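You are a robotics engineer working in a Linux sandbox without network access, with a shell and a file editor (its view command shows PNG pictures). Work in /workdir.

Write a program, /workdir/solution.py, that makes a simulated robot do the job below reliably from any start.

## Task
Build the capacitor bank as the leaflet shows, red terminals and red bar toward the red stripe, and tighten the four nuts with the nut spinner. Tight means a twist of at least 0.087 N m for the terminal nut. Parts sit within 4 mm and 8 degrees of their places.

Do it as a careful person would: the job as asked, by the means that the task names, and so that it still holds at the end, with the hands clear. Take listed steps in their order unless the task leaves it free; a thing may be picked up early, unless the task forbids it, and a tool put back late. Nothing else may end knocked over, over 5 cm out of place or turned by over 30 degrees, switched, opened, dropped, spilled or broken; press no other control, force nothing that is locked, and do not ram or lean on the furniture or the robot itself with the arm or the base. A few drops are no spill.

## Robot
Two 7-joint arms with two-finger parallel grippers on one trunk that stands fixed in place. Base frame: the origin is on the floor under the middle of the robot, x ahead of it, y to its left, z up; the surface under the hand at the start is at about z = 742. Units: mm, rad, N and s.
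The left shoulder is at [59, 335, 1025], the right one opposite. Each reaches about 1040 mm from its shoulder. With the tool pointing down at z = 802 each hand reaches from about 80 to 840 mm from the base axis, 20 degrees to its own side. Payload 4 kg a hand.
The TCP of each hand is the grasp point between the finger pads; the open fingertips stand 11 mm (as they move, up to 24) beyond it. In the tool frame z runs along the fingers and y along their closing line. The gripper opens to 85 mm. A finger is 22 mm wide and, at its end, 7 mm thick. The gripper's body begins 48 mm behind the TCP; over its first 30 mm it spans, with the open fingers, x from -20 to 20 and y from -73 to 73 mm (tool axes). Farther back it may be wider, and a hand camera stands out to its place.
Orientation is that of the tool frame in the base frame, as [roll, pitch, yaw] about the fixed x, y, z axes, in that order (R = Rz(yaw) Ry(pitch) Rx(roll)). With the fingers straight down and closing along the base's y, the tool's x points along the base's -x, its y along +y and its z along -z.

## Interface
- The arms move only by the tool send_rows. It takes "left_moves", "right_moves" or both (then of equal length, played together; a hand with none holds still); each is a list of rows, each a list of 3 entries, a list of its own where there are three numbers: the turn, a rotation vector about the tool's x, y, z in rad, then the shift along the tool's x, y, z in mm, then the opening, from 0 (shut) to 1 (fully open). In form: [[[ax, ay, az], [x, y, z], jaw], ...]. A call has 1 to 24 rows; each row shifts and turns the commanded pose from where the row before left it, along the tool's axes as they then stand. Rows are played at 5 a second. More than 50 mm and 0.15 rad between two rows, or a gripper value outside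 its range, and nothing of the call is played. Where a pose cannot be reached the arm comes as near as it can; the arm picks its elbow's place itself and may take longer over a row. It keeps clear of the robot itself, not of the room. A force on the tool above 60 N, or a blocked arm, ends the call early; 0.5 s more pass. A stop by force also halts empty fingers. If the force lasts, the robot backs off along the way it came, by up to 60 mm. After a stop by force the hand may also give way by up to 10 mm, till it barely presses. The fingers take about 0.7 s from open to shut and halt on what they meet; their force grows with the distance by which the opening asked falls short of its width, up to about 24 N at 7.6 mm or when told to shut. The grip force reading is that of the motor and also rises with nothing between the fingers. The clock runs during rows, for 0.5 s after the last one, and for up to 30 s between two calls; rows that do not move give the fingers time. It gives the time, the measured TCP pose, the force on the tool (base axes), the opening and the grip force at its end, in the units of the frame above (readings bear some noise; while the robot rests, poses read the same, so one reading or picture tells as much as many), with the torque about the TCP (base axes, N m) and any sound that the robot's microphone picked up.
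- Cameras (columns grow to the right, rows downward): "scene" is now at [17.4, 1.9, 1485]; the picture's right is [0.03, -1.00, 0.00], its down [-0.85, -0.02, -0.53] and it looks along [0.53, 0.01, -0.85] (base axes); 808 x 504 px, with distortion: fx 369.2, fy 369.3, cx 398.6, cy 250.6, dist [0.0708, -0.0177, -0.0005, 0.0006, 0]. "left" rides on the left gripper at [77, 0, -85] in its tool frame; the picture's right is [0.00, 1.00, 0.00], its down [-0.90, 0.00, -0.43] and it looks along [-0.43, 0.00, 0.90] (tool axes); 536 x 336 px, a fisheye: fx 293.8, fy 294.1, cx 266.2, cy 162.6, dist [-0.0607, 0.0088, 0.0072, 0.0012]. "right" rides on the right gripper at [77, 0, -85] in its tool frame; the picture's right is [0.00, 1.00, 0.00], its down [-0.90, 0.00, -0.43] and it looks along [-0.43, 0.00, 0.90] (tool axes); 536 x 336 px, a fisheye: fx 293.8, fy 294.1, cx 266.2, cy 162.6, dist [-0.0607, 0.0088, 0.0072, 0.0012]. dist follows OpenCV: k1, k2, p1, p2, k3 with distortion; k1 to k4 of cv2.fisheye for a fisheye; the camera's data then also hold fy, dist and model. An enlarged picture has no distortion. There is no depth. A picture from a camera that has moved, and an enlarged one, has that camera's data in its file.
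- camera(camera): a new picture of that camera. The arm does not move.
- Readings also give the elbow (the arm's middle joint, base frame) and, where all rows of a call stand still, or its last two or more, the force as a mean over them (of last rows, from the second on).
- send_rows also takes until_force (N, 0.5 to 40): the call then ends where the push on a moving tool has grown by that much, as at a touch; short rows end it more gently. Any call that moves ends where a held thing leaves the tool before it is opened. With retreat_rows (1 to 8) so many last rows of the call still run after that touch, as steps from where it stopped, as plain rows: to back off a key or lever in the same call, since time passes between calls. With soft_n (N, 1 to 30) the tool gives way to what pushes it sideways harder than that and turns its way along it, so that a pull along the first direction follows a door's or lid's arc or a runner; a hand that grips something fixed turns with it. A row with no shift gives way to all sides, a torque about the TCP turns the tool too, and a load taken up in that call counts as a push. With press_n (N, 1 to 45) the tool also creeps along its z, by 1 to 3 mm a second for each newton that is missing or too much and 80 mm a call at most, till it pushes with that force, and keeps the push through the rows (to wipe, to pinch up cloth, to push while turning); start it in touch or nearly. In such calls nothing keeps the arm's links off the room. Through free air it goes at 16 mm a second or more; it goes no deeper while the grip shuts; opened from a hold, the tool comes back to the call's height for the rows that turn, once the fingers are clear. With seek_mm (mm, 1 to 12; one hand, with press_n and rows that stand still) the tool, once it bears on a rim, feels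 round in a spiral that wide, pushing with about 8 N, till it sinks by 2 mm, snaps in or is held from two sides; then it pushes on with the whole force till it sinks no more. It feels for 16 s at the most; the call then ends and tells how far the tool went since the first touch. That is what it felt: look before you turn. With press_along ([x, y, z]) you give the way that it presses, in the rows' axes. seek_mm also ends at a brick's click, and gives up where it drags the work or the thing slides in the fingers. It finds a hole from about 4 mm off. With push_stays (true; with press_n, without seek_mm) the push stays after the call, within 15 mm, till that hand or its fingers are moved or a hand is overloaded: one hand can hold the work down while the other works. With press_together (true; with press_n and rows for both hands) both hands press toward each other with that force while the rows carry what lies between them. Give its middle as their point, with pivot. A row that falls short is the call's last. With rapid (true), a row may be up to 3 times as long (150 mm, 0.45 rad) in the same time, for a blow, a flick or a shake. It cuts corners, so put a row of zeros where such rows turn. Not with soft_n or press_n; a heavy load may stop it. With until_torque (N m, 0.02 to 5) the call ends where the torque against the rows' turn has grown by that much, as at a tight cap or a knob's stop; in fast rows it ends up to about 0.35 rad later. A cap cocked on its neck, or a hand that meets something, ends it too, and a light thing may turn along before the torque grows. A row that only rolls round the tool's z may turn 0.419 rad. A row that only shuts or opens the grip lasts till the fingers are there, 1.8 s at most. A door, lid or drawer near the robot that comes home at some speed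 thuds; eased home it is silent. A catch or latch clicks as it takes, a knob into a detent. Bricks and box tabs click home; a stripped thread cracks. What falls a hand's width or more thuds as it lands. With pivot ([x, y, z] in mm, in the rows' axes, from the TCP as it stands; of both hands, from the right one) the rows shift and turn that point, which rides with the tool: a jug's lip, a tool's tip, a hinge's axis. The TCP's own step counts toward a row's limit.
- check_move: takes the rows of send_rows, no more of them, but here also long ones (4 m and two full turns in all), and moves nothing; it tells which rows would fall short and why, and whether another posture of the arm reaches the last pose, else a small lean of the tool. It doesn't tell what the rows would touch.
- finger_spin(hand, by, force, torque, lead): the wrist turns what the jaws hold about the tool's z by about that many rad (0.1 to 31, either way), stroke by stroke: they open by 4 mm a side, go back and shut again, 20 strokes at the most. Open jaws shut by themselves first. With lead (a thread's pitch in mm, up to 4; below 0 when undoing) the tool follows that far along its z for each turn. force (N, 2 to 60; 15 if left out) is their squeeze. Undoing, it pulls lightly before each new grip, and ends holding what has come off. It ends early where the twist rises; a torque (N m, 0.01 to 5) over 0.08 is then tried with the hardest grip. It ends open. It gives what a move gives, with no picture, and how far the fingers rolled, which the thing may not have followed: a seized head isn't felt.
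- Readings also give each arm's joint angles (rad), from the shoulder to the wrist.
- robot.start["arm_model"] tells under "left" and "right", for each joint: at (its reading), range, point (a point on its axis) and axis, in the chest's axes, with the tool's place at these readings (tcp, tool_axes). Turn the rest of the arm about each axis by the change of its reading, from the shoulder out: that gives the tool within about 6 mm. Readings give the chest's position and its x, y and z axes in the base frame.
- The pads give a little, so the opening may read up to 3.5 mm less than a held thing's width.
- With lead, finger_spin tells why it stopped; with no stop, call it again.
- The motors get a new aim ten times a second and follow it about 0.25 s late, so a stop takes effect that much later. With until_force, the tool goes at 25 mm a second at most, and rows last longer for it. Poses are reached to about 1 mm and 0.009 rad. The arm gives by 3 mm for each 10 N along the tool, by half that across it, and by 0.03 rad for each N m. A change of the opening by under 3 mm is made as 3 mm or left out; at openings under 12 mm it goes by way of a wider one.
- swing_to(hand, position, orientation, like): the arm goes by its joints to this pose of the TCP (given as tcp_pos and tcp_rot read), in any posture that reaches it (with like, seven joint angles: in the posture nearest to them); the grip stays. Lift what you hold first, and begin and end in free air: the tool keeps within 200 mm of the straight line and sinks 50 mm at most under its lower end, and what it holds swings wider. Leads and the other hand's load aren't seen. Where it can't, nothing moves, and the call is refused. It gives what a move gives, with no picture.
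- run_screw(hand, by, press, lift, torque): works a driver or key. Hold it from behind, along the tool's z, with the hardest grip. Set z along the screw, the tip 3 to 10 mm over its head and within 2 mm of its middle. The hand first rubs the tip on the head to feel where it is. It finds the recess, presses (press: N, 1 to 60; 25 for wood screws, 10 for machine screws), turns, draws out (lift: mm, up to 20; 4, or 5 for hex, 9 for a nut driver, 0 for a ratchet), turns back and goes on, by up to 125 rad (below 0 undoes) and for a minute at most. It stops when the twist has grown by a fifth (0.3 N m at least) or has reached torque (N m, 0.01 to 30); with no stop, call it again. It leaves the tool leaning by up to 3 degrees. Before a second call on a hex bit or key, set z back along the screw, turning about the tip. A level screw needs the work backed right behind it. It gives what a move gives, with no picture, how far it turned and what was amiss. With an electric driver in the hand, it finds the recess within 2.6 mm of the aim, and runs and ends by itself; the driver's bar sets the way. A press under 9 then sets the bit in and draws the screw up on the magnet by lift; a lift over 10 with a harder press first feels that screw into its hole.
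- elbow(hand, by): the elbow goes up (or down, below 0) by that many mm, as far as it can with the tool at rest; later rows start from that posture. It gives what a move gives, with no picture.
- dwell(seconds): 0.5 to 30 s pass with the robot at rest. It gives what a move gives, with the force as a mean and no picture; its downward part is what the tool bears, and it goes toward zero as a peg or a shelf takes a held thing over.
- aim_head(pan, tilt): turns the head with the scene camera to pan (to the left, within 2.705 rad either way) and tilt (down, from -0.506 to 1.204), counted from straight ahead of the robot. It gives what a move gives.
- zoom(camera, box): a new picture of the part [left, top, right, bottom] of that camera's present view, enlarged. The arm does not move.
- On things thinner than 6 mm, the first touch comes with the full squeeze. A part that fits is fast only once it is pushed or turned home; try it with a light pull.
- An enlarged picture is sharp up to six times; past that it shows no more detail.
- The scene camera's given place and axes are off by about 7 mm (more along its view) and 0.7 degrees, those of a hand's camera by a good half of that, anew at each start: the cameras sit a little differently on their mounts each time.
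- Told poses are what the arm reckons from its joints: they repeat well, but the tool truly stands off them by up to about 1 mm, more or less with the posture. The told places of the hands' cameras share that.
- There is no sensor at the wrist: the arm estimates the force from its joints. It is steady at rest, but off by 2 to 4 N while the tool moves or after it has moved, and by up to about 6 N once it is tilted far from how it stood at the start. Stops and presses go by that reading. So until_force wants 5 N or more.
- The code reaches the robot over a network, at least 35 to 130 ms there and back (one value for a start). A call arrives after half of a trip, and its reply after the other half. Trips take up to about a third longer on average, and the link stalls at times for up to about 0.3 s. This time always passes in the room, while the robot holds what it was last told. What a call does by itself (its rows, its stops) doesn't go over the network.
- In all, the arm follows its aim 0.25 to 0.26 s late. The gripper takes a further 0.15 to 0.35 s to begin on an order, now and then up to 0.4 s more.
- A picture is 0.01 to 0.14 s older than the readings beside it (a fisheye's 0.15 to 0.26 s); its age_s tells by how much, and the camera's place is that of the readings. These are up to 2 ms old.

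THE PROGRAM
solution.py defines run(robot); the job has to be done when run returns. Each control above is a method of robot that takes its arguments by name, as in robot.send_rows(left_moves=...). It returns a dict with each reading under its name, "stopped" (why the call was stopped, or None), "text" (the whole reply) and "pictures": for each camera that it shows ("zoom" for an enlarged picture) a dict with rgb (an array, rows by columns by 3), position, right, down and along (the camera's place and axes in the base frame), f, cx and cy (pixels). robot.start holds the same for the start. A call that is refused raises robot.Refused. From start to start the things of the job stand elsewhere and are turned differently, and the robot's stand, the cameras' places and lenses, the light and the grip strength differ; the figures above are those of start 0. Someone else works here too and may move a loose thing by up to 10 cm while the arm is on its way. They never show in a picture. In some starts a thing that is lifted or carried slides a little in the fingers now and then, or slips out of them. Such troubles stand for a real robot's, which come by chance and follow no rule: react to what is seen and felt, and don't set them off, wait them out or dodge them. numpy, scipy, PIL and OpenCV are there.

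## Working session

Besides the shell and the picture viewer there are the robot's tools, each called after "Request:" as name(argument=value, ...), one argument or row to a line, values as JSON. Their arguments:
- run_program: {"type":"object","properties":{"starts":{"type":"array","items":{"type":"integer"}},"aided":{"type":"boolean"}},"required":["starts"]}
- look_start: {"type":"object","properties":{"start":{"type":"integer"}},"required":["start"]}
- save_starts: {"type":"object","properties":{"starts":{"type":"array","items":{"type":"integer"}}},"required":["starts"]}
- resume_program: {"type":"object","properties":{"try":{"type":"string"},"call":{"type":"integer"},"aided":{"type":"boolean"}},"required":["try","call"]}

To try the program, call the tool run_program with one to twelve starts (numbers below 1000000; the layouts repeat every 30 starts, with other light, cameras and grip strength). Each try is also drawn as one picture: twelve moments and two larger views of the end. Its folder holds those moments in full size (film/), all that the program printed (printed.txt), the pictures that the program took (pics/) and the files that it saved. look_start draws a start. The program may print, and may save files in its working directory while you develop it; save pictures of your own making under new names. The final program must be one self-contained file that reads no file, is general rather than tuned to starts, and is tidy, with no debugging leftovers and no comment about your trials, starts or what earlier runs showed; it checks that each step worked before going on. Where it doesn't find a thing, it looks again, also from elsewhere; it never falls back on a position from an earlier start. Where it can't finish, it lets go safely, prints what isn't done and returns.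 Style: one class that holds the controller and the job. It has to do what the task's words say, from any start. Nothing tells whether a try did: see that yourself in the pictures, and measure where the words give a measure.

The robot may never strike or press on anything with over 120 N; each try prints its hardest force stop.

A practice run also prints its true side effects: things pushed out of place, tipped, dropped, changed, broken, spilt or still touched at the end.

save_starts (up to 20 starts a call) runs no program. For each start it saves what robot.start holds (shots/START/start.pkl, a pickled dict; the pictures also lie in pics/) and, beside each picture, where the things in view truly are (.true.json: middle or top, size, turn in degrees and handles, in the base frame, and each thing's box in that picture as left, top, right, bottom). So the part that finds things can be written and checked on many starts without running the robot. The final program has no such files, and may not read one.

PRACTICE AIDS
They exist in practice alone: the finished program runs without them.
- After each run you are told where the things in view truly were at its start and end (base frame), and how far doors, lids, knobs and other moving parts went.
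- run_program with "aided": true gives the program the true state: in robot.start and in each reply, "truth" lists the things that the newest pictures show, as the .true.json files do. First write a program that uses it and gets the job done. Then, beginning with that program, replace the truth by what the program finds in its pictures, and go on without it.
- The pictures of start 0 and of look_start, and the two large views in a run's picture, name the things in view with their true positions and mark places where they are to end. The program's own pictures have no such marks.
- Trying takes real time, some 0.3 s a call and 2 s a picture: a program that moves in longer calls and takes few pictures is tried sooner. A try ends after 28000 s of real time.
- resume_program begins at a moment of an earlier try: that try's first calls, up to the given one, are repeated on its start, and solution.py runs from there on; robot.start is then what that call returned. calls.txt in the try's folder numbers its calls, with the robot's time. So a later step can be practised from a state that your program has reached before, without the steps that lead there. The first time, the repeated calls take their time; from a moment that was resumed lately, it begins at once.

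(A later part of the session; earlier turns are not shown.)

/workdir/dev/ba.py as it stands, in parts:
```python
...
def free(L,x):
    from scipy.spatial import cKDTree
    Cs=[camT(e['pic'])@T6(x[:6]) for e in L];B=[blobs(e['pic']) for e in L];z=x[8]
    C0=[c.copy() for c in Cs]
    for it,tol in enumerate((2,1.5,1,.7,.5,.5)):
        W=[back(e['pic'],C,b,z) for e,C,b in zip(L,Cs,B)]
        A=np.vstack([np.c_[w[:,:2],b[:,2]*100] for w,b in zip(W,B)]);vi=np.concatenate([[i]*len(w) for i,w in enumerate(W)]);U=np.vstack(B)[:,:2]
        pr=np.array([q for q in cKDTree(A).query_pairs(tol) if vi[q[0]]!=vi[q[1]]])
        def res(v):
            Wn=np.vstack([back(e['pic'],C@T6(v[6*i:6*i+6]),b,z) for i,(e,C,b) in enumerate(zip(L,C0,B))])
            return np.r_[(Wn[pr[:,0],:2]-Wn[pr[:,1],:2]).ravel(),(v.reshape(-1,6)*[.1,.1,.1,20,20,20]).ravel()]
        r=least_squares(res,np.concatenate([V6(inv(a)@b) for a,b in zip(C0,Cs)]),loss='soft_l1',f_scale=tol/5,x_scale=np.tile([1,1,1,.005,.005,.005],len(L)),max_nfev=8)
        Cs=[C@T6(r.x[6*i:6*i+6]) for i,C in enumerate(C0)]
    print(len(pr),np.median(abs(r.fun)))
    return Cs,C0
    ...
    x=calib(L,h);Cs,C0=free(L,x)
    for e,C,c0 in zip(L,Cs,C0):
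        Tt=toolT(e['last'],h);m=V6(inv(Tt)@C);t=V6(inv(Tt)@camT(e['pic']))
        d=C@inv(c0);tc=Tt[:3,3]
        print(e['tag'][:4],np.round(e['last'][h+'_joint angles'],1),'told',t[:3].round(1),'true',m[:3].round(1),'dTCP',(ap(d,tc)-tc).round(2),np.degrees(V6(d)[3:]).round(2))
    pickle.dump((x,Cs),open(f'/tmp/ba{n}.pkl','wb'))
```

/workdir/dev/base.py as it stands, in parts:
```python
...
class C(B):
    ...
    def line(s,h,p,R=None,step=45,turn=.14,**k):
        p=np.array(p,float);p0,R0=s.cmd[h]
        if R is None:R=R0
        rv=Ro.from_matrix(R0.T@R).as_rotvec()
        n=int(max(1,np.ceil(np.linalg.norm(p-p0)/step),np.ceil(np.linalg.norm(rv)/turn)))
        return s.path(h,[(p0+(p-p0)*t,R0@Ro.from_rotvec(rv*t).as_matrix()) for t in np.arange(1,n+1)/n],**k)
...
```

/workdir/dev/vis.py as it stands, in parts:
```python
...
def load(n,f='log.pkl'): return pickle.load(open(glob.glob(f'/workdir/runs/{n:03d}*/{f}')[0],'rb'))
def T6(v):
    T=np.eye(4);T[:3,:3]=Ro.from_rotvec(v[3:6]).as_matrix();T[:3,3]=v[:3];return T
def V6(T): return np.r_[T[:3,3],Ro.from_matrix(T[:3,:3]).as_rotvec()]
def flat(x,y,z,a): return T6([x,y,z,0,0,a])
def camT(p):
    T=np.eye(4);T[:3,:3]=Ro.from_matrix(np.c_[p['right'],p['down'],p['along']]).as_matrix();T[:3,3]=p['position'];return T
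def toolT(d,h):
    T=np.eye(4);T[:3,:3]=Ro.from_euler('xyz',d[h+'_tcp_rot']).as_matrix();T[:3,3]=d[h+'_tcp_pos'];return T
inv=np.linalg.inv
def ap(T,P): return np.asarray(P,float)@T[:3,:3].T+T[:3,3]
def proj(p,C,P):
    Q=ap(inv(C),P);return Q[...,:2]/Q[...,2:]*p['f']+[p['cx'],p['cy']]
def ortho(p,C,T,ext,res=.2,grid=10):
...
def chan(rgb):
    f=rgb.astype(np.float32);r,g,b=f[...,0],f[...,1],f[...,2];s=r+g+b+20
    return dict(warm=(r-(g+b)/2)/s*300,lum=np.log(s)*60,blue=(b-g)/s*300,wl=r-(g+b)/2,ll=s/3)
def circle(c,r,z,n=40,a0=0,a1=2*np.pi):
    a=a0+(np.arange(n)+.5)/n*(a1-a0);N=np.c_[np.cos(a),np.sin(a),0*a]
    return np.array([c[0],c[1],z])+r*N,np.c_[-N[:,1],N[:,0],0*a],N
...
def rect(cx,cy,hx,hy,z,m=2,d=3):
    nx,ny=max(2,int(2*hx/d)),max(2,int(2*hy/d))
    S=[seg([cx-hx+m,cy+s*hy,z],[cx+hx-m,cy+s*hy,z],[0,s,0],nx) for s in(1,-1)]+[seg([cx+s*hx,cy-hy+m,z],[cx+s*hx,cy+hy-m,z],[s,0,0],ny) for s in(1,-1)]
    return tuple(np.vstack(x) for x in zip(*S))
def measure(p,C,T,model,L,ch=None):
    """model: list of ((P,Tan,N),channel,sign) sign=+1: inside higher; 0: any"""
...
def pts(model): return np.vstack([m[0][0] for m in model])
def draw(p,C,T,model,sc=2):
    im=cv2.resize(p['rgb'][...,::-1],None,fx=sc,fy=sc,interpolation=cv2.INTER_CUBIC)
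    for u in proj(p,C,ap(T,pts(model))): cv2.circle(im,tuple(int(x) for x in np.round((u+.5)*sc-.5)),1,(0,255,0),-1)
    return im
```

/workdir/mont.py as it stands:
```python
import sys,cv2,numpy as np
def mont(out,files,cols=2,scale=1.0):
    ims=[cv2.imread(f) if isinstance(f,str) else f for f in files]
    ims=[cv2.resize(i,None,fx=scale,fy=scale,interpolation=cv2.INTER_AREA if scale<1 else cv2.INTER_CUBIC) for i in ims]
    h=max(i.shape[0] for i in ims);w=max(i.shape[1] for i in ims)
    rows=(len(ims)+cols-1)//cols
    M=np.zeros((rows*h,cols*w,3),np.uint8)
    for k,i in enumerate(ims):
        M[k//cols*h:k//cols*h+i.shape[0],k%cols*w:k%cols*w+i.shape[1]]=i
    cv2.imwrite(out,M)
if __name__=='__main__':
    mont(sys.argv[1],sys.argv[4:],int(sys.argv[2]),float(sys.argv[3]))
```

```bash
cd /workdir/dev; python3 - <<'E'
s=open('ba.py').read()
s=s.replace("zip(L,C0,B))])\n            return np.r_[(Wn[pr[:,0],:2]-Wn[pr[:,1],:2]).ravel(),(v.reshape(-1,6)*","zip(L,Cs,B))])\n            return np.r_[(Wn[pr[:,0],:2]-Wn[pr[:,1],:2]).ravel(),((v+v0).reshape(-1,6)*")
s=s.replace("        r=least_squares(res,np.concatenate([V6(inv(a)@b) for a,b in zip(C0,Cs)]),","        v0=np.concatenate([V6(inv(a)@b) for a,b in zip(C0,Cs)])\n        r=least_squares(res,0*v0,")
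s=s.replace("for i,C in enumerate(C0)]\n    print","for i,C in enumerate(Cs)]\n    print")
s=s.replace("print(e['tag'][:4],np.round(e['last'][h+'_joint angles'],1),'told',t[:3].round(1),'true',m[:3].round(1),","print(e['tag'][:4],'told-cam minus told-tcp',(Tt[:3,:3]@(t[:3]-[77,0,-85.1 if h=='left' else -85.9])).round(1),")
open('ba.py','w').write(s)
E
time python3 ba.py
```

```text
right mount [-2.535  2.618  1.728] [0.323 0.411 0.183] plate [404.029  75.276 742.713] -100.32580796303287 mad 0.3512262391285328
13267 0.016598237025988283
roll told-cam minus told-tcp [-0.2  0.1 -0.4] dTCP [  40.65   20.29 -152.08] [-0.03 -0.11  0.03]
roll told-cam minus told-tcp [-0.4 -0.1  0.1] dTCP [  40.9   -19.64 -151.93] [-0.08 -0.03  0.03]
roll told-cam minus told-tcp [-0.1 -0.3  0.3] dTCP [   9.81  -45.08 -152.06] [-0.08  0.01  0.02]
roll told-cam minus told-tcp [-0.3 -0.2  0.2] dTCP [ -29.64  -36.11 -152.07] [0.03 0.08 0.03]
roll told-cam minus told-tcp [-0.7 -0.1  0.2] dTCP [ -46.97   -0.38 -151.73] [0.1  0.03 0.03]
roll told-cam minus told-tcp [-0.5  0.1  0.1] dTCP [ -29.68   35.72 -152.1 ] [ 0.14 -0.04  0.03]
roll told-cam minus told-tcp [-0.6 -0.2 -0.2] dTCP [   9.3    44.69 -152.03] [ 0.08 -0.1   0.03]
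shif told-cam minus told-tcp [-0.3 -0.1  0.1] dTCP [ -56.33   42.67 -139.66] [ 0.13 -0.08  0.04]
shif told-cam minus told-tcp [-0.4 -0.3  0.1] dTCP [  -9.58    0.24 -139.49] [0.11 0.04 0.03]
shif told-cam minus told-tcp [-0.5 -0.5 -0.1] dTCP [ -26.99  -75.44 -189.51] [-0.01  0.1   0.04]
shif told-cam minus told-tcp [-0.4 -0.3  0.2] dTCP [  10.81   -7.74 -189.36] [-0.07  0.03  0.02]
shif told-cam minus told-tcp [-0.4 -0.1 -0.1] dTCP [  43.88  -10.9  -226.85] [-0.09 -0.09  0.03]
shif told-cam minus told-tcp [-0.5 -0.  -0.2] dTCP [  43.93  -11.04 -133.44] [-0.07 -0.07  0.01]
tilt told-cam minus told-tcp [-0.7  0.1  0.2] dTCP [ -76.8     3.34 -152.38] [0.03 0.07 0.05]
tilt told-cam minus told-tcp [-0.2 -0.5  0.2] dTCP [   2.68  -64.   -153.25] [0.01 0.11 0.02]
tilt told-cam minus told-tcp [0.  0.3 0.4] dTCP [  13.23   13.22 -169.49] [0.03 0.09 0.04]
tilt told-cam minus told-tcp [-0.6 -0.3  0.1] dTCP [ -43.37  -54.   -148.08] [0.01 0.08 0.03]
left mount [-4.917  4.481  2.475] [-0.402  0.003 -0.169] plate [403.374  74.808 742.436] -100.30890674001269 mad 0.3850747512087662
13637 0.016870284885690978
roll told-cam minus told-tcp [-1.1 -0.8  0.3] dTCP [  21.91  -35.5  -152.22] [-0.04 -0.01  0.03]
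roll told-cam minus told-tcp [-1.  -0.6 -0.2] dTCP [ -16.63  -38.95 -152.03] [-0.03  0.06  0.01]
roll told-cam minus told-tcp [-1.3 -1.   0.1] dTCP [ -43.65  -10.99 -151.98] [0.02 0.08 0.01]
roll told-cam minus told-tcp [-1.1 -0.7  0. ] dTCP [ -39.55   28.27 -151.59] [0.08 0.06 0.02]
roll told-cam minus told-tcp [-1.1 -0.6 -0.1] dTCP [  -5.81   48.25 -151.46] [0.1  0.03 0.02]
roll told-cam minus told-tcp [-1.1 -0.6  0.1] dTCP [  31.43   34.36 -151.86] [ 0.05 -0.06  0.02]
roll told-cam minus told-tcp [-1.1 -0.4  0.1] dTCP [  43.53   -3.08 -151.42] [-0.02 -0.07  0.01]
shif told-cam minus told-tcp [-1.  -0.6  0.1] dTCP [  -2.72   30.34 -139.28] [ 0.03 -0.07  0.03]
shif told-cam minus told-tcp [-0.9 -0.4  0. ] dTCP [  40.69   48.26 -138.88] [ 0.09 -0.01  0.02]
shif told-cam minus told-tcp [-1.2 -0.7  0.1] dTCP [ -41.72  -14.07 -189.46] [0.1  0.09 0.03]
shif told-cam minus told-tcp [-1.3 -0.5 -0.1] dTCP [ -43.79   26.53 -189.54] [0.   0.09 0.03]
shif told-cam minus told-tcp [-0.9 -0.7  0.2] dTCP [  -7.74  -41.02 -227.04] [-0.07  0.03  0.02]
shif told-cam minus told-tcp [-1.1 -0.4 -0.1] dTCP [  -7.81  -41.65 -133.05] [-0.03  0.02  0.04]
tilt told-cam minus told-tcp [-1.5 -0.2  0.3] dTCP [  -1.38   77.74 -152.76] [0.07 0.06 0.06]
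tilt told-cam minus told-tcp [-1.3 -0.6  0.2] dTCP [ -76.41  -21.31 -150.6 ] [ 0.09  0.07 -0.  ]
tilt told-cam minus told-tcp [-1.2 -0.5 -0.1] dTCP [  12.92  -11.61 -168.89] [0.09 0.07 0.02]
tilt told-cam minus told-tcp [-1.4 -0.5  0.2] dTCP [ -85.74   63.53 -134.3 ] [0.1  0.06 0.02]
real	0m33.205s
user	1m1.101s
sys	0m0.942s
```

```bash
cd /workdir/dev; python3 - <<'E'
s=open('ba.py').read()
s=s.replace("(Wn[pr[:,0],:2]-Wn[pr[:,1],:2]).ravel()","(Wn[pr[:,0],:2]-Wn[pr[:,1],:2]).ravel()/np.std(Wn[:,:2]-Wn[:,:2].mean(0))*np.std(A[:,:2]-A[:,:2].mean(0))")
s=s[:s.index("    for e,C,c0 in zip(L,Cs,C0):")]+'''
    for mode in('tcp','cam'):
        Ts=[toolT(e['last'],h) if mode=='tcp' else camT(e['pic']) for e in L]
        M0=inv(Ts[0])@Cs[0];c=np.array([405,76,x[8]])
        def fixed(v):
            out=[]
            for C in Cs:
                C=C.copy();C[:3,3]=(C[:3,3]-c)*(1+v[12]);C=T6(v[6:12])@C;C[:3,3]+=c;out.append(C)
            return out
        def res(v):
            r=[]
            for T,C in zip(Ts,fixed(v)):
                d=C@inv(T@M0@T6(v[:6]));tc=ap(C,[0,33,110]);r.append(np.r_[ap(d,tc)-tc,V6(d)[3:]*200])
            return np.concatenate(r)
        r=least_squares(res,np.zeros(13));f=r.fun.reshape(-1,6)
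        print(mode,'rms',f[:,:3].std(0),np.degrees(f[:,3:].std(0)/200),'world',r.x[6:9],np.degrees(r.x[9:12]),r.x[12],'mount',V6(M0@T6(r.x[:6]))[:3],np.degrees(V6(M0@T6(r.x[:6]))[3:]))
        if mode=='cam': print(np.c_[f[:,:3],np.degrees(f[:,3:]/200)].round(2).T)
        pickle.dump((x,fixed(r.x),M0@T6(r.x[:6])),open(f'/tmp/ba{n}{mode}.pkl','wb'))
'''
open('ba.py','w').write(s)
E
time python3 ba.py
```

```text
right mount [-2.535  2.618  1.728] [0.323 0.411 0.183] plate [404.029  75.276 742.713] -100.32580796303287 mad 0.3512262391285328
12940 0.04209958135243066
tcp rms [0.101 0.106 0.116] [0.026 0.032 0.034] world [ 0.418  0.041 -1.367] [-0.025  0.03  -0.04 ] -0.0010814793033748933 mount [ 74.052  -2.053 -83.783] [-20.085 -19.546  88.471]
cam rms [0.085 0.128 0.103] [0.012 0.013 0.009] world [ 0.052 -0.041  0.125] [-0.017  0.022 -0.01 ] -0.0013315741148597687 mount [-2.156  2.28   1.909] [0.245 0.35  0.123]
[[ 0.01  0.16 -0.12  0.04  0.09 -0.11  0.09 -0.11 -0.02  0.08  0.08 -0.11  0.03 -0.11 -0.04 -0.01  0.04]
 [-0.18 -0.13  0.17  0.19  0.06 -0.14  0.08  0.05  0.04  0.01  0.11  0.23 -0.21 -0.07 -0.1  -0.05 -0.07]
 [ 0.05  0.05  0.   -0.08 -0.02  0.03  0.15 -0.14 -0.02  0.17 -0.16  0.08 -0.03 -0.02  0.07 -0.22  0.09]
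 [-0.01  0.   -0.01  0.01 -0.01  0.01  0.01  0.01  0.   -0.02  0.   -0.02  0.01  0.   -0.01  0.03 -0.01]
 [ 0.01  0.02 -0.02 -0.01 -0.02 -0.    0.02 -0.01 -0.    0.01 -0.   -0.01  0.   -0.01  0.02  0.01 -0.01]
 [-0.   -0.   -0.01  0.    0.    0.    0.    0.01 -0.    0.01 -0.01  0.   -0.01 -0.    0.02 -0.02  0.01]]
left mount [-4.917  4.481  2.475] [-0.402  0.003 -0.169] plate [403.374  74.808 742.436] -100.30890674001269 mad 0.3850747512087662
13336 0.04335031836774261
tcp rms [0.105 0.106 0.127] [0.043 0.034 0.032] world [ 1.288  0.504 -0.446] [-0.002 -0.023  0.029] -0.0014958362641598168 mount [ 72.056  -4.819 -83.947] [-20.327 -20.406  88.104]
cam rms [0.07  0.118 0.144] [0.016 0.014 0.01 ] world [ 0.161 -0.163  0.049] [-0.021 -0.018 -0.046] -0.0011155382241314004 mount [-4.779  4.063  2.641] [-0.481 -0.026 -0.144]
[[-0.03 -0.02  0.01 -0.07 -0.09  0.16  0.03  0.07 -0.08 -0.07 -0.04  0.02 -0.07  0.09  0.07 -0.05  0.06]
 [ 0.2  -0.06  0.16  0.06  0.06 -0.   -0.18  0.08  0.08 -0.13 -0.11  0.16 -0.17 -0.09 -0.05 -0.11  0.11]
 [-0.13 -0.19 -0.08 -0.07  0.03  0.07 -0.02  0.05  0.24  0.19  0.14 -0.15  0.06  0.   -0.13  0.24 -0.26]
 [ 0.01  0.01 -0.    0.   -0.01 -0.01 -0.01 -0.02 -0.01  0.03 -0.02 -0.03  0.02 -0.02  0.01  0.    0.02]
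 [-0.    0.   -0.02 -0.01  0.03 -0.01 -0.01 -0.02 -0.    0.02  0.   -0.   -0.02 -0.02  0.02  0.01 -0.02]
 [ 0.   -0.02 -0.02 -0.01  0.   -0.01 -0.02  0.01 -0.01  0.    0.01 -0.01  0.02  0.    0.   -0.01  0.01]]
real	0m19.486s
user	0m33.755s
sys	0m0.719s
```

```bash
cd /workdir/dev; cat > m1.py <<'E'
from vis import *
L=load(6);x,Cs,M=pickle.load(open('/tmp/ba6tcp.pkl','rb'))
E=[e for e in L if e['tag']=='cap'];Cc=[toolT(e['last'],'left')@M for e in E]
def tri(us):
    def res(P): return np.concatenate([proj(e['pic'],C,P[None])[0]-np.array(u)/.9 for e,C,u in zip(E,Cc,us) if u])
    r=least_squares(res,[432,217,830.]);return r.x,r.fun.round(1)
a,_=tri([(221,208),(806-482,218),(1234-964,296),(1722-1446,276)]);b,_=tri([(318,276),(695-482,269),(1229-964,188),(1718-1446,78)])
print(a,b,np.linalg.norm(a-b),_)
c=(a+b)/2;yaw=np.arctan2(*(a-b)[1::-1]);print(c,np.degrees(yaw))
ims=[]
for z in(821,828):
    for e,C in list(zip(E,Cc))[:4]: ims.append(ortho(e['pic'],C,flat(c[0],c[1],z,yaw),(28,28),.125,5))
mont('/tmp/a.png',ims,4,1)
F=[e for e in L if e['tag']=='fing']
ims=[]
for e in F:
    T=np.eye(4);T[:3,:3]=np.c_[[0,1,0],[0,0,1],[1,0,0]];T[0,3]=11
    ims.append(ortho(e['pic'],M,T,(60 if e is F[0] else 35,35),.125,5))
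cv2.imwrite('/tmp/b.png',np.vstack([np.hstack(ims[:2]),cv2.copyMakeBorder(np.hstack(ims[2:]),0,0,0,400,0)]))
E
python3 m1.py; python3 -c "
from vis import *
mont('/tmp/c.png',[e['pic']['rgb'][...,::-1] for e in load(6) if e['tag'] in('gr',)],2,1)"
```

```text
[433.293 206.378 838.361] [429.646 227.968 838.678] 21.89721513681347 [ 0.2  0.4  1.1  2.6 -2.1 -2.9  3.1  1.8]
[431.47  217.173 838.52 ] -80.41317910883626
```

View /tmp/a.png

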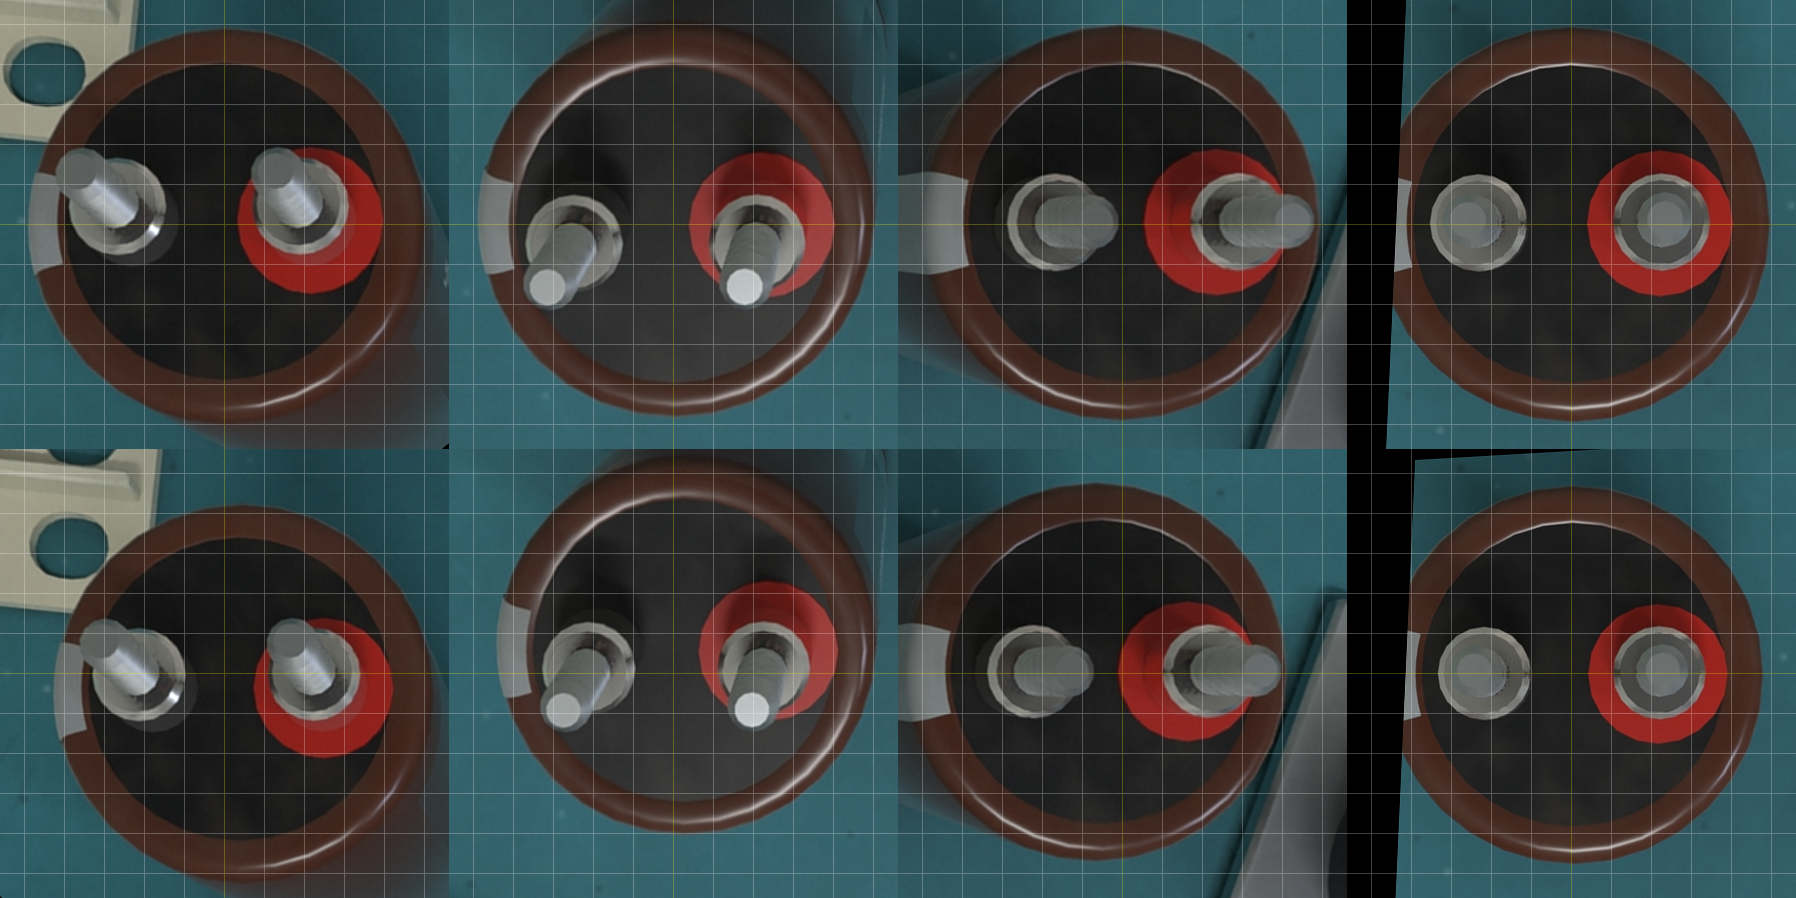

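View /tmp/b.png

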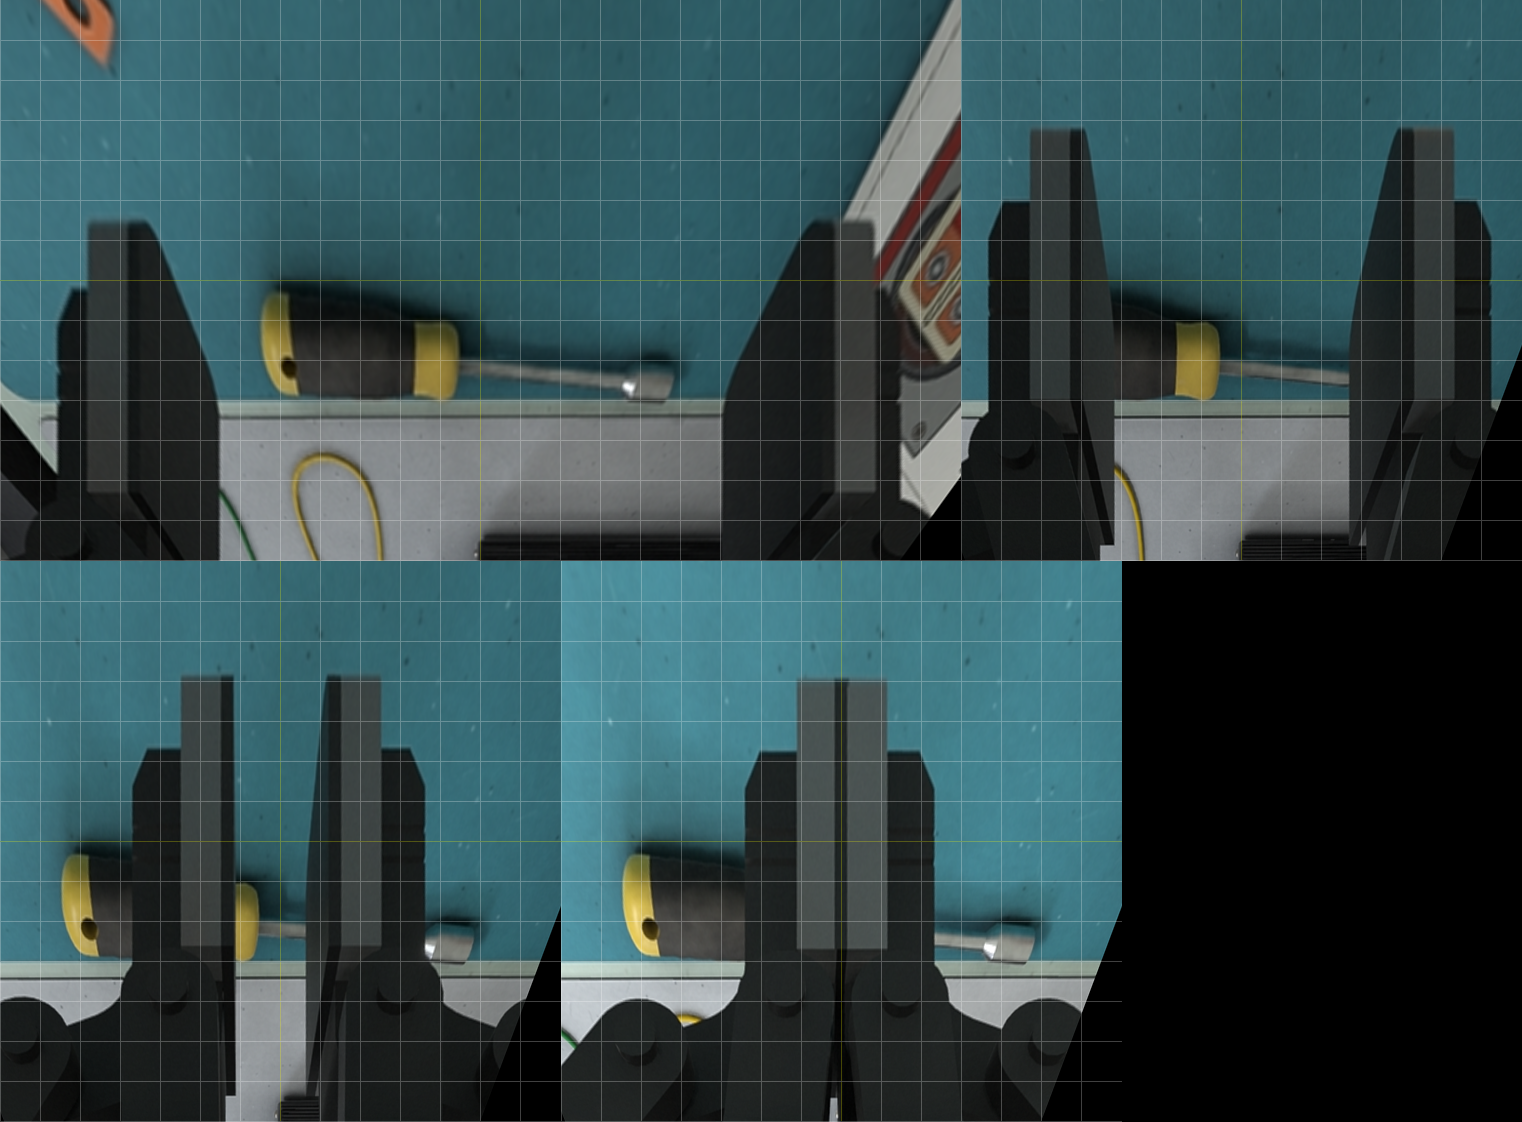

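View /tmp/c.png

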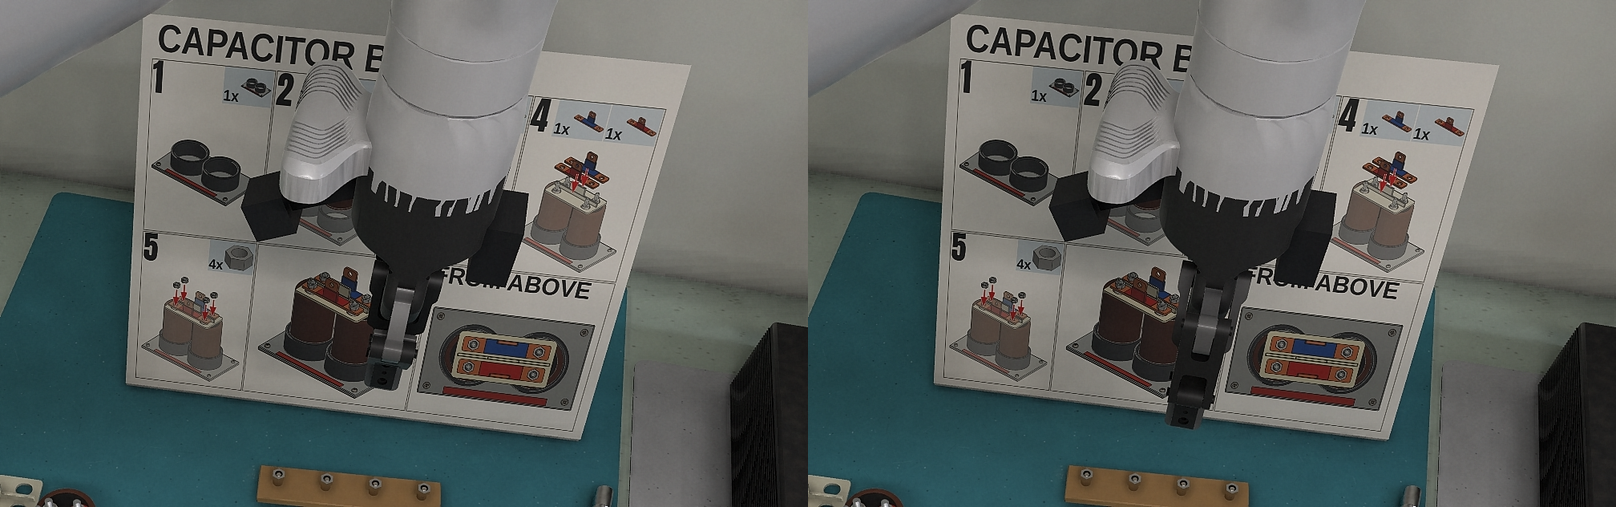

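```bash
cd /workdir/dev; cat > m2.py <<'E'
from vis import *
def dims(views,build,x0,names,Ls=(8,4,3,3)):
    x=np.array(x0,float);chs=[chan(p['rgb']) for p,C in views]
    for L in Ls:
        mods=[build(x,C) for p,C in views]
        Ms=[measure(p,C,np.eye(4),m,L,ch) for (p,C),m,ch in zip(views,mods,chs)]
        def res(d): return np.concatenate([((proj(p,C,pts(build(x+d,C,x)))-u)*n).sum(1)*w for (p,C),(u,n,w) in zip(views,Ms)]+[d*.05])
        r=least_squares(res,0*x,loss='cauchy',f_scale=max(.5,L/5));x=x+r.x
    print(dict(zip(names.split(),x.round(2).tolist())),'mad',np.median(abs(r.fun[r.fun!=0])).round(2))
    return x,[draw(p,C,np.eye(4),build(x,C),2) for p,C in views]
def tr(T,g): return ap(T,g[0]),g[1]@T[:3,:3].T,g[2]@T[:3,:3].T
def slot(c,hx,r,z,n=24):
    P,T,N=circle(c,r,z,n);P[:,0]+=np.sign(N[:,0])*(hx-r);return P,T,-N
def prism(g,z0,T,C,T0):
    P,Ta,N=g;vis=((ap(inv(T0),C[:3,3])-P)*N).sum(1)>0;P=P.copy();P[vis,2]=z0;return tr(T,(P,Ta,N))
if __name__=='__main__':
    ML=pickle.load(open('/tmp/ba6tcp.pkl','rb'))[2];MR=pickle.load(open('/tmp/ba5tcp.pkl','rb'))[2]
    V=lambda n,tag,h,M:[(e['pic'],toolT(e['last'],h)@M) for e in load(n) if e['tag']==tag and e['cam']==h]
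    def cap(x,C,x0=None):
        T=flat(x[0],x[1],0,np.radians(x[2]))
        return [(tr(T,circle((0,0),x[3],x[4],60)),'warm',-1),(tr(T,circle((x[5],0),x[6],x[7])),'warm',1),(tr(T,circle((x[5],0),x[8],x[9])),'warm',-1),(tr(T,circle((-x[5],0),x[8],x[9])),'lum',1),(tr(T,circle((0,0),x[10],x[11],60)),'warm',1)]
    x,im=dims(V(6,'cap','left',ML),cap,[431.5,217.2,-80.4,20,822,11,9,821,6,827,24.5,820],'x y yaw rd zd half rw zw rc zc ro zo')
    def plate(x,C,x0=None):
        x0=x if x0 is None else x0
        T=flat(x[0],x[1],x[3],np.radians(x[2]));T0=flat(x0[0],x0[1],x0[3],np.radians(x0[2]))
        f=lambda g,s:(g[0]*s,g[1],g[2])
        return [(prism(f(rect(0,0,75,42,1),[x[4]/75,x[5]/42,x[6]]),0,T,C,T0),'warm',1),(tr(T,(lambda g:(g[0]*[x[7]/50,x[9]/3.5,x[10]]+[0,x[8],0],g[1],g[2]))(rect(0,0,50,3.5,1,1))),'warm',1)]
    x,im2=dims(V(6,'roll','left',ML)+V(6,'tilt','left',ML)+V(6,'shift','left',ML),plate,[404.6,75.3,-100.3,742.4,75,42,4,50,-36.5,3.5,4],'x y yaw z hx hy t sx sy sh sz')
    def bar(x,C,x0=None):
        x0=x if x0 is None else x0
        T=flat(x[0],x[1],x[3],np.radians(x[2]));T0=flat(x0[0],x0[1],x0[3],np.radians(x0[2]))
        f=lambda g,s:(g[0]*s,g[1],g[2])
        return [(prism(f(rect(s*30,0,11,7,1,2,2),[x[4]/41,x[5]/7,x[6]]),0,T,C,T0),'warm',1) for s in(1,-1)]+[(prism(slot((s*x[7],0),x[8],x[9],x[6]),0,T,C,T0),'warm',1) for s in(1,-1)]
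    x,im3=dims(V(3,'blue bus bar','right',MR),bar,[324,-80,133,741,41,7,2.5,31,4.5,3.5],'x y yaw z hx hy t half sx sr')
    def bar2(x,C,x0=None):
        x0=x if x0 is None else x0
        T=flat(x[0],x[1],741,np.radians(x[2]));T0=flat(x0[0],x0[1],741,np.radians(x0[2]))
        f=lambda g,s:(g[0]*s,g[1],g[2])
        return [(prism(f(rect(0,0,46,23,1,4,2),[x[3]/46,x[4]/23,x[5]]),0,T,C,T0),'warm',1)]+[(prism(slot((s*x[6],t*x[7]),x[8],x[9],x[5]),0,T,C,T0),'warm',1) for s in(1,-1) for t in(1,-1)]
    x,im4=dims(V(3,'cream insulating barrier','right',MR),bar2,[484,313,-86,46,23,2.5,31,11,7.5,6.5],'x y yaw hx hy t half row sx sr')
    mont('/tmp/a.png',[im[0][100:800,200:900],im2[3][200:900,200:900],im3[0][200:900,200:900],im4[0][200:900,150:850]],2,1)
E
python3 m2.py
```

```text
{'x': 431.62, 'y': 217.13, 'yaw': -80.17, 'rd': 19.61, 'zd': 821.76, 'half': 10.99, 'rw': 9.14, 'zw': 821.96, 'rc': 5.83, 'zc': 827.26, 'ro': 24.78, 'zo': 819.85} mad 0.56
{'x': 405.37, 'y': 75.32, 'yaw': -100.23, 'z': 745.26, 'hx': 74.83, 'hy': 40.99, 't': 0.81, 'sx': 49.79, 'sy': -37.39, 'sh': 3.37, 'sz': 2.05} mad 0.3
{'x': 323.54, 'y': -79.99, 'yaw': 132.43, 'z': 745.99, 'hx': 41.98, 'hy': 7.88, 't': -3.95, 'half': 30.83, 'sx': 3.61, 'sr': 2.28} mad 0.6
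{'x': 483.98, 'y': 313.55, 'yaw': -86.29, 'hx': 46.33, 'hy': 23.37, 't': 2.43, 'half': 31.05, 'row': 11.0, 'sx': 7.31, 'sr': 6.02} mad 0.3
```

View /tmp/a.png

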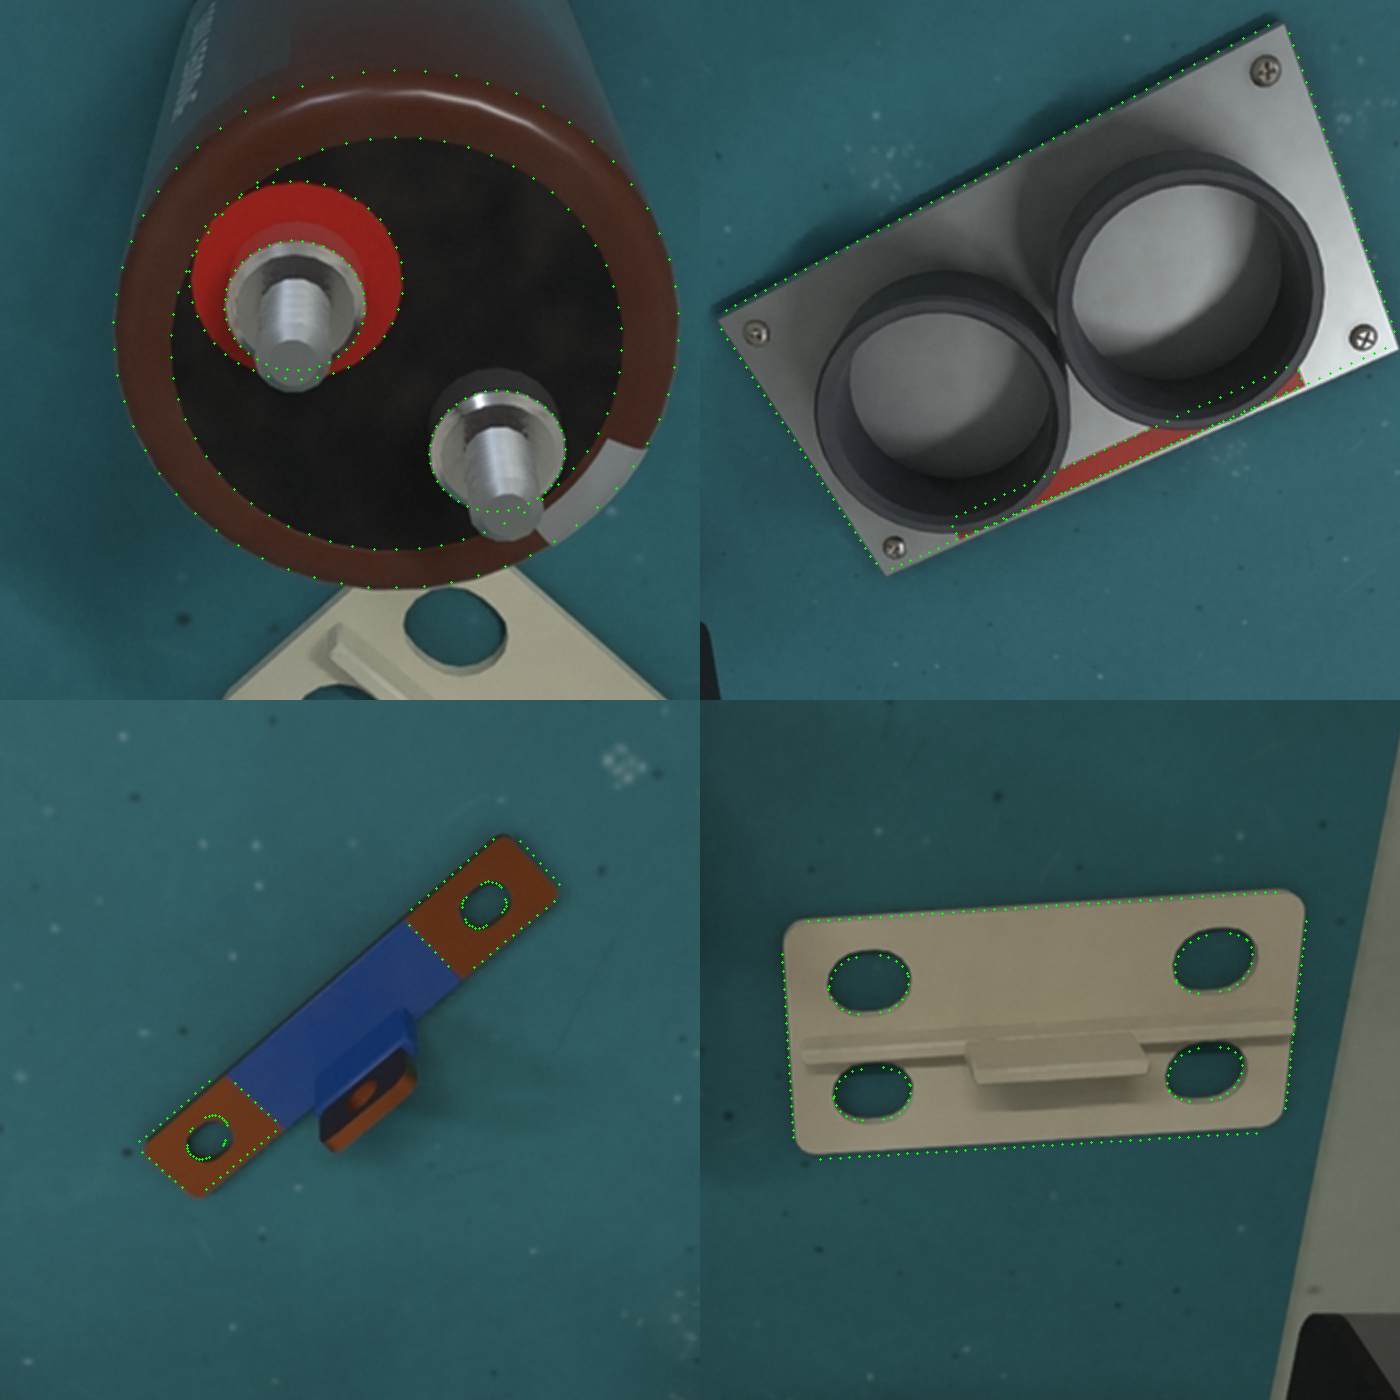

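```bash
cd /workdir/dev; cat > col.py <<'E'
from vis import *
import json
def projraw(p,P):
    Q=ap(inv(camT(p)),P);K=np.array([[p['f'],0,p['cx']],[0,p['fy'],p['cy']],[0,0,1.]])
    if p['model']=='fisheye': return cv2.fisheye.projectPoints(Q[None],np.zeros(3),np.zeros(3),K,np.array(p['dist']))[0][0]
    return cv2.projectPoints(Q,np.zeros(3),np.zeros(3),K,np.array(p['dist'],float))[0][:,0]
if __name__=='__main__':
  ims=[]
  for s in range(15):
    d=pickle.load(open(f'../shots/{s}/start.pkl','rb'));line=[]
    for c in('scene','left','right'):
        p=d['pictures'][c];f=cv2.GaussianBlur(p['rgb'].astype(np.float32),(0,0),1);w=chan(f)['warm']
        m=(w<-25)&(f[...,1]>30);med=np.median(f[m],0)
        nz=(p['rgb'][...,1].astype(float)-f[...,1])[cv2.erode(m.astype(np.uint8),np.ones((5,5)))>0].std()
        g=(abs(w)<25)&(f[...,1]>90);gm=np.median(f[g]/f[g][:,1:2],0)
        line.append(f"{c[0]} mat {med.astype(int)} r/g {med[0]/med[1]:.2f} b/g {med[2]/med[1]:.2f} grey {gm[0]:.2f} {gm[2]:.2f} n {nz:.1f}")
        if c=='right': ims.append(p['rgb'][:260,:,::-1])
    print(s,' | '.join(line))
  mont('/tmp/a.png',ims,3,1)
E
python3 col.py
```

```text
0 s mat [40 80 81] r/g 0.50 b/g 1.01 grey 1.00 0.90 n 1.7 | l mat [ 72 132 133] r/g 0.55 b/g 1.00 grey 1.00 0.86 n 1.9 | r mat [ 56 100  97] r/g 0.56 b/g 0.97 grey 1.08 0.87 n 0.8
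1 s mat [42 81 88] r/g 0.52 b/g 1.08 grey 1.01 0.96 n 1.1 | l mat [ 54 105 115] r/g 0.51 b/g 1.09 grey 0.95 0.93 n 0.9 | r mat [ 56 106 112] r/g 0.53 b/g 1.06 grey 1.02 0.93 n 0.8
2 s mat [40 76 81] r/g 0.52 b/g 1.06 grey 1.03 0.93 n 1.1 | l mat [ 53  98 104] r/g 0.55 b/g 1.06 grey 1.01 0.89 n 1.5 | r mat [ 53 103 108] r/g 0.52 b/g 1.04 grey 0.98 0.92 n 1.4
3 s mat [ 57 100  96] r/g 0.57 b/g 0.97 grey 1.08 0.85 n 0.9 | l mat [ 68 119 115] r/g 0.58 b/g 0.97 grey 1.02 0.83 n 1.9 | r mat [ 66 119 116] r/g 0.56 b/g 0.97 grey 1.04 0.86 n 1.1
4 s mat [39 79 85] r/g 0.50 b/g 1.08 grey 0.99 0.95 n 1.4 | l mat [ 49  95 101] r/g 0.52 b/g 1.06 grey 0.96 0.90 n 1.2 | r mat [ 50  99 107] r/g 0.50 b/g 1.08 grey 0.97 0.95 n 0.8
5 s mat [ 48  95 102] r/g 0.50 b/g 1.07 grey 0.98 0.94 n 1.1 | l mat [ 57 108 112] r/g 0.53 b/g 1.04 grey 0.96 0.88 n 0.9 | r mat [ 60 122 131] r/g 0.49 b/g 1.08 grey 0.94 0.97 n 1.1
6 s mat [41 83 87] r/g 0.50 b/g 1.05 grey 0.98 0.93 n 1.0 | l mat [ 49  96 101] r/g 0.52 b/g 1.05 grey 0.96 0.90 n 1.1 | r mat [ 50  97 102] r/g 0.51 b/g 1.05 grey 0.99 0.92 n 1.7
7 s mat [ 52  99 104] r/g 0.53 b/g 1.05 grey 1.01 0.93 n 1.8 | l mat [ 67 115 114] r/g 0.58 b/g 1.00 grey 1.05 0.85 n 1.8 | r mat [ 61 111 116] r/g 0.55 b/g 1.05 grey 1.05 0.93 n 1.3
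8 s mat [38 76 82] r/g 0.51 b/g 1.08 grey 1.02 0.95 n 0.9 | l mat [ 52 100 110] r/g 0.52 b/g 1.10 grey 0.97 0.94 n 1.3 | r mat [ 73 140 153] r/g 0.53 b/g 1.10 grey 0.99 0.97 n 1.1
9 s mat [ 61 115 127] r/g 0.53 b/g 1.11 grey 1.01 0.98 n 2.0 | l mat [ 57 109 119] r/g 0.53 b/g 1.09 grey 0.99 0.93 n 1.3 | r mat [ 67 132 145] r/g 0.51 b/g 1.10 grey 0.98 0.98 n 1.2
10 s mat [47 89 97] r/g 0.53 b/g 1.08 grey 1.04 0.95 n 1.6 | l mat [ 58 106 114] r/g 0.55 b/g 1.08 grey 1.01 0.91 n 0.7 | r mat [ 52  96 104] r/g 0.55 b/g 1.08 grey 1.06 0.99 n 0.6
11 s mat [45 88 96] r/g 0.52 b/g 1.10 grey 1.01 0.96 n 0.7 | l mat [ 52 102 114] r/g 0.51 b/g 1.12 grey 0.92 0.95 n 0.8 | r mat [ 56 112 127] r/g 0.50 b/g 1.14 grey 0.97 1.00 n 1.6
12 s mat [47 92 96] r/g 0.52 b/g 1.05 grey 0.99 0.92 n 1.8 | l mat [ 57 109 114] r/g 0.52 b/g 1.04 grey 0.97 0.89 n 1.1 | r mat [ 52  98 104] r/g 0.54 b/g 1.06 grey 1.03 0.94 n 0.8
13 s mat [42 80 80] r/g 0.52 b/g 1.00 grey 1.03 0.88 n 1.1 | l mat [ 53  99 103] r/g 0.54 b/g 1.04 grey 0.98 0.89 n 1.5 | r mat [44 85 87] r/g 0.52 b/g 1.03 grey 1.01 0.91 n 0.8
14 s mat [39 73 77] r/g 0.53 b/g 1.05 grey 1.04 0.92 n 0.9 | l mat [ 62 110 112] r/g 0.57 b/g 1.02 grey 1.00 0.87 n 0.8 | r mat [ 55 104 111] r/g 0.53 b/g 1.07 grey 1.01 0.94 n 1.8
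```

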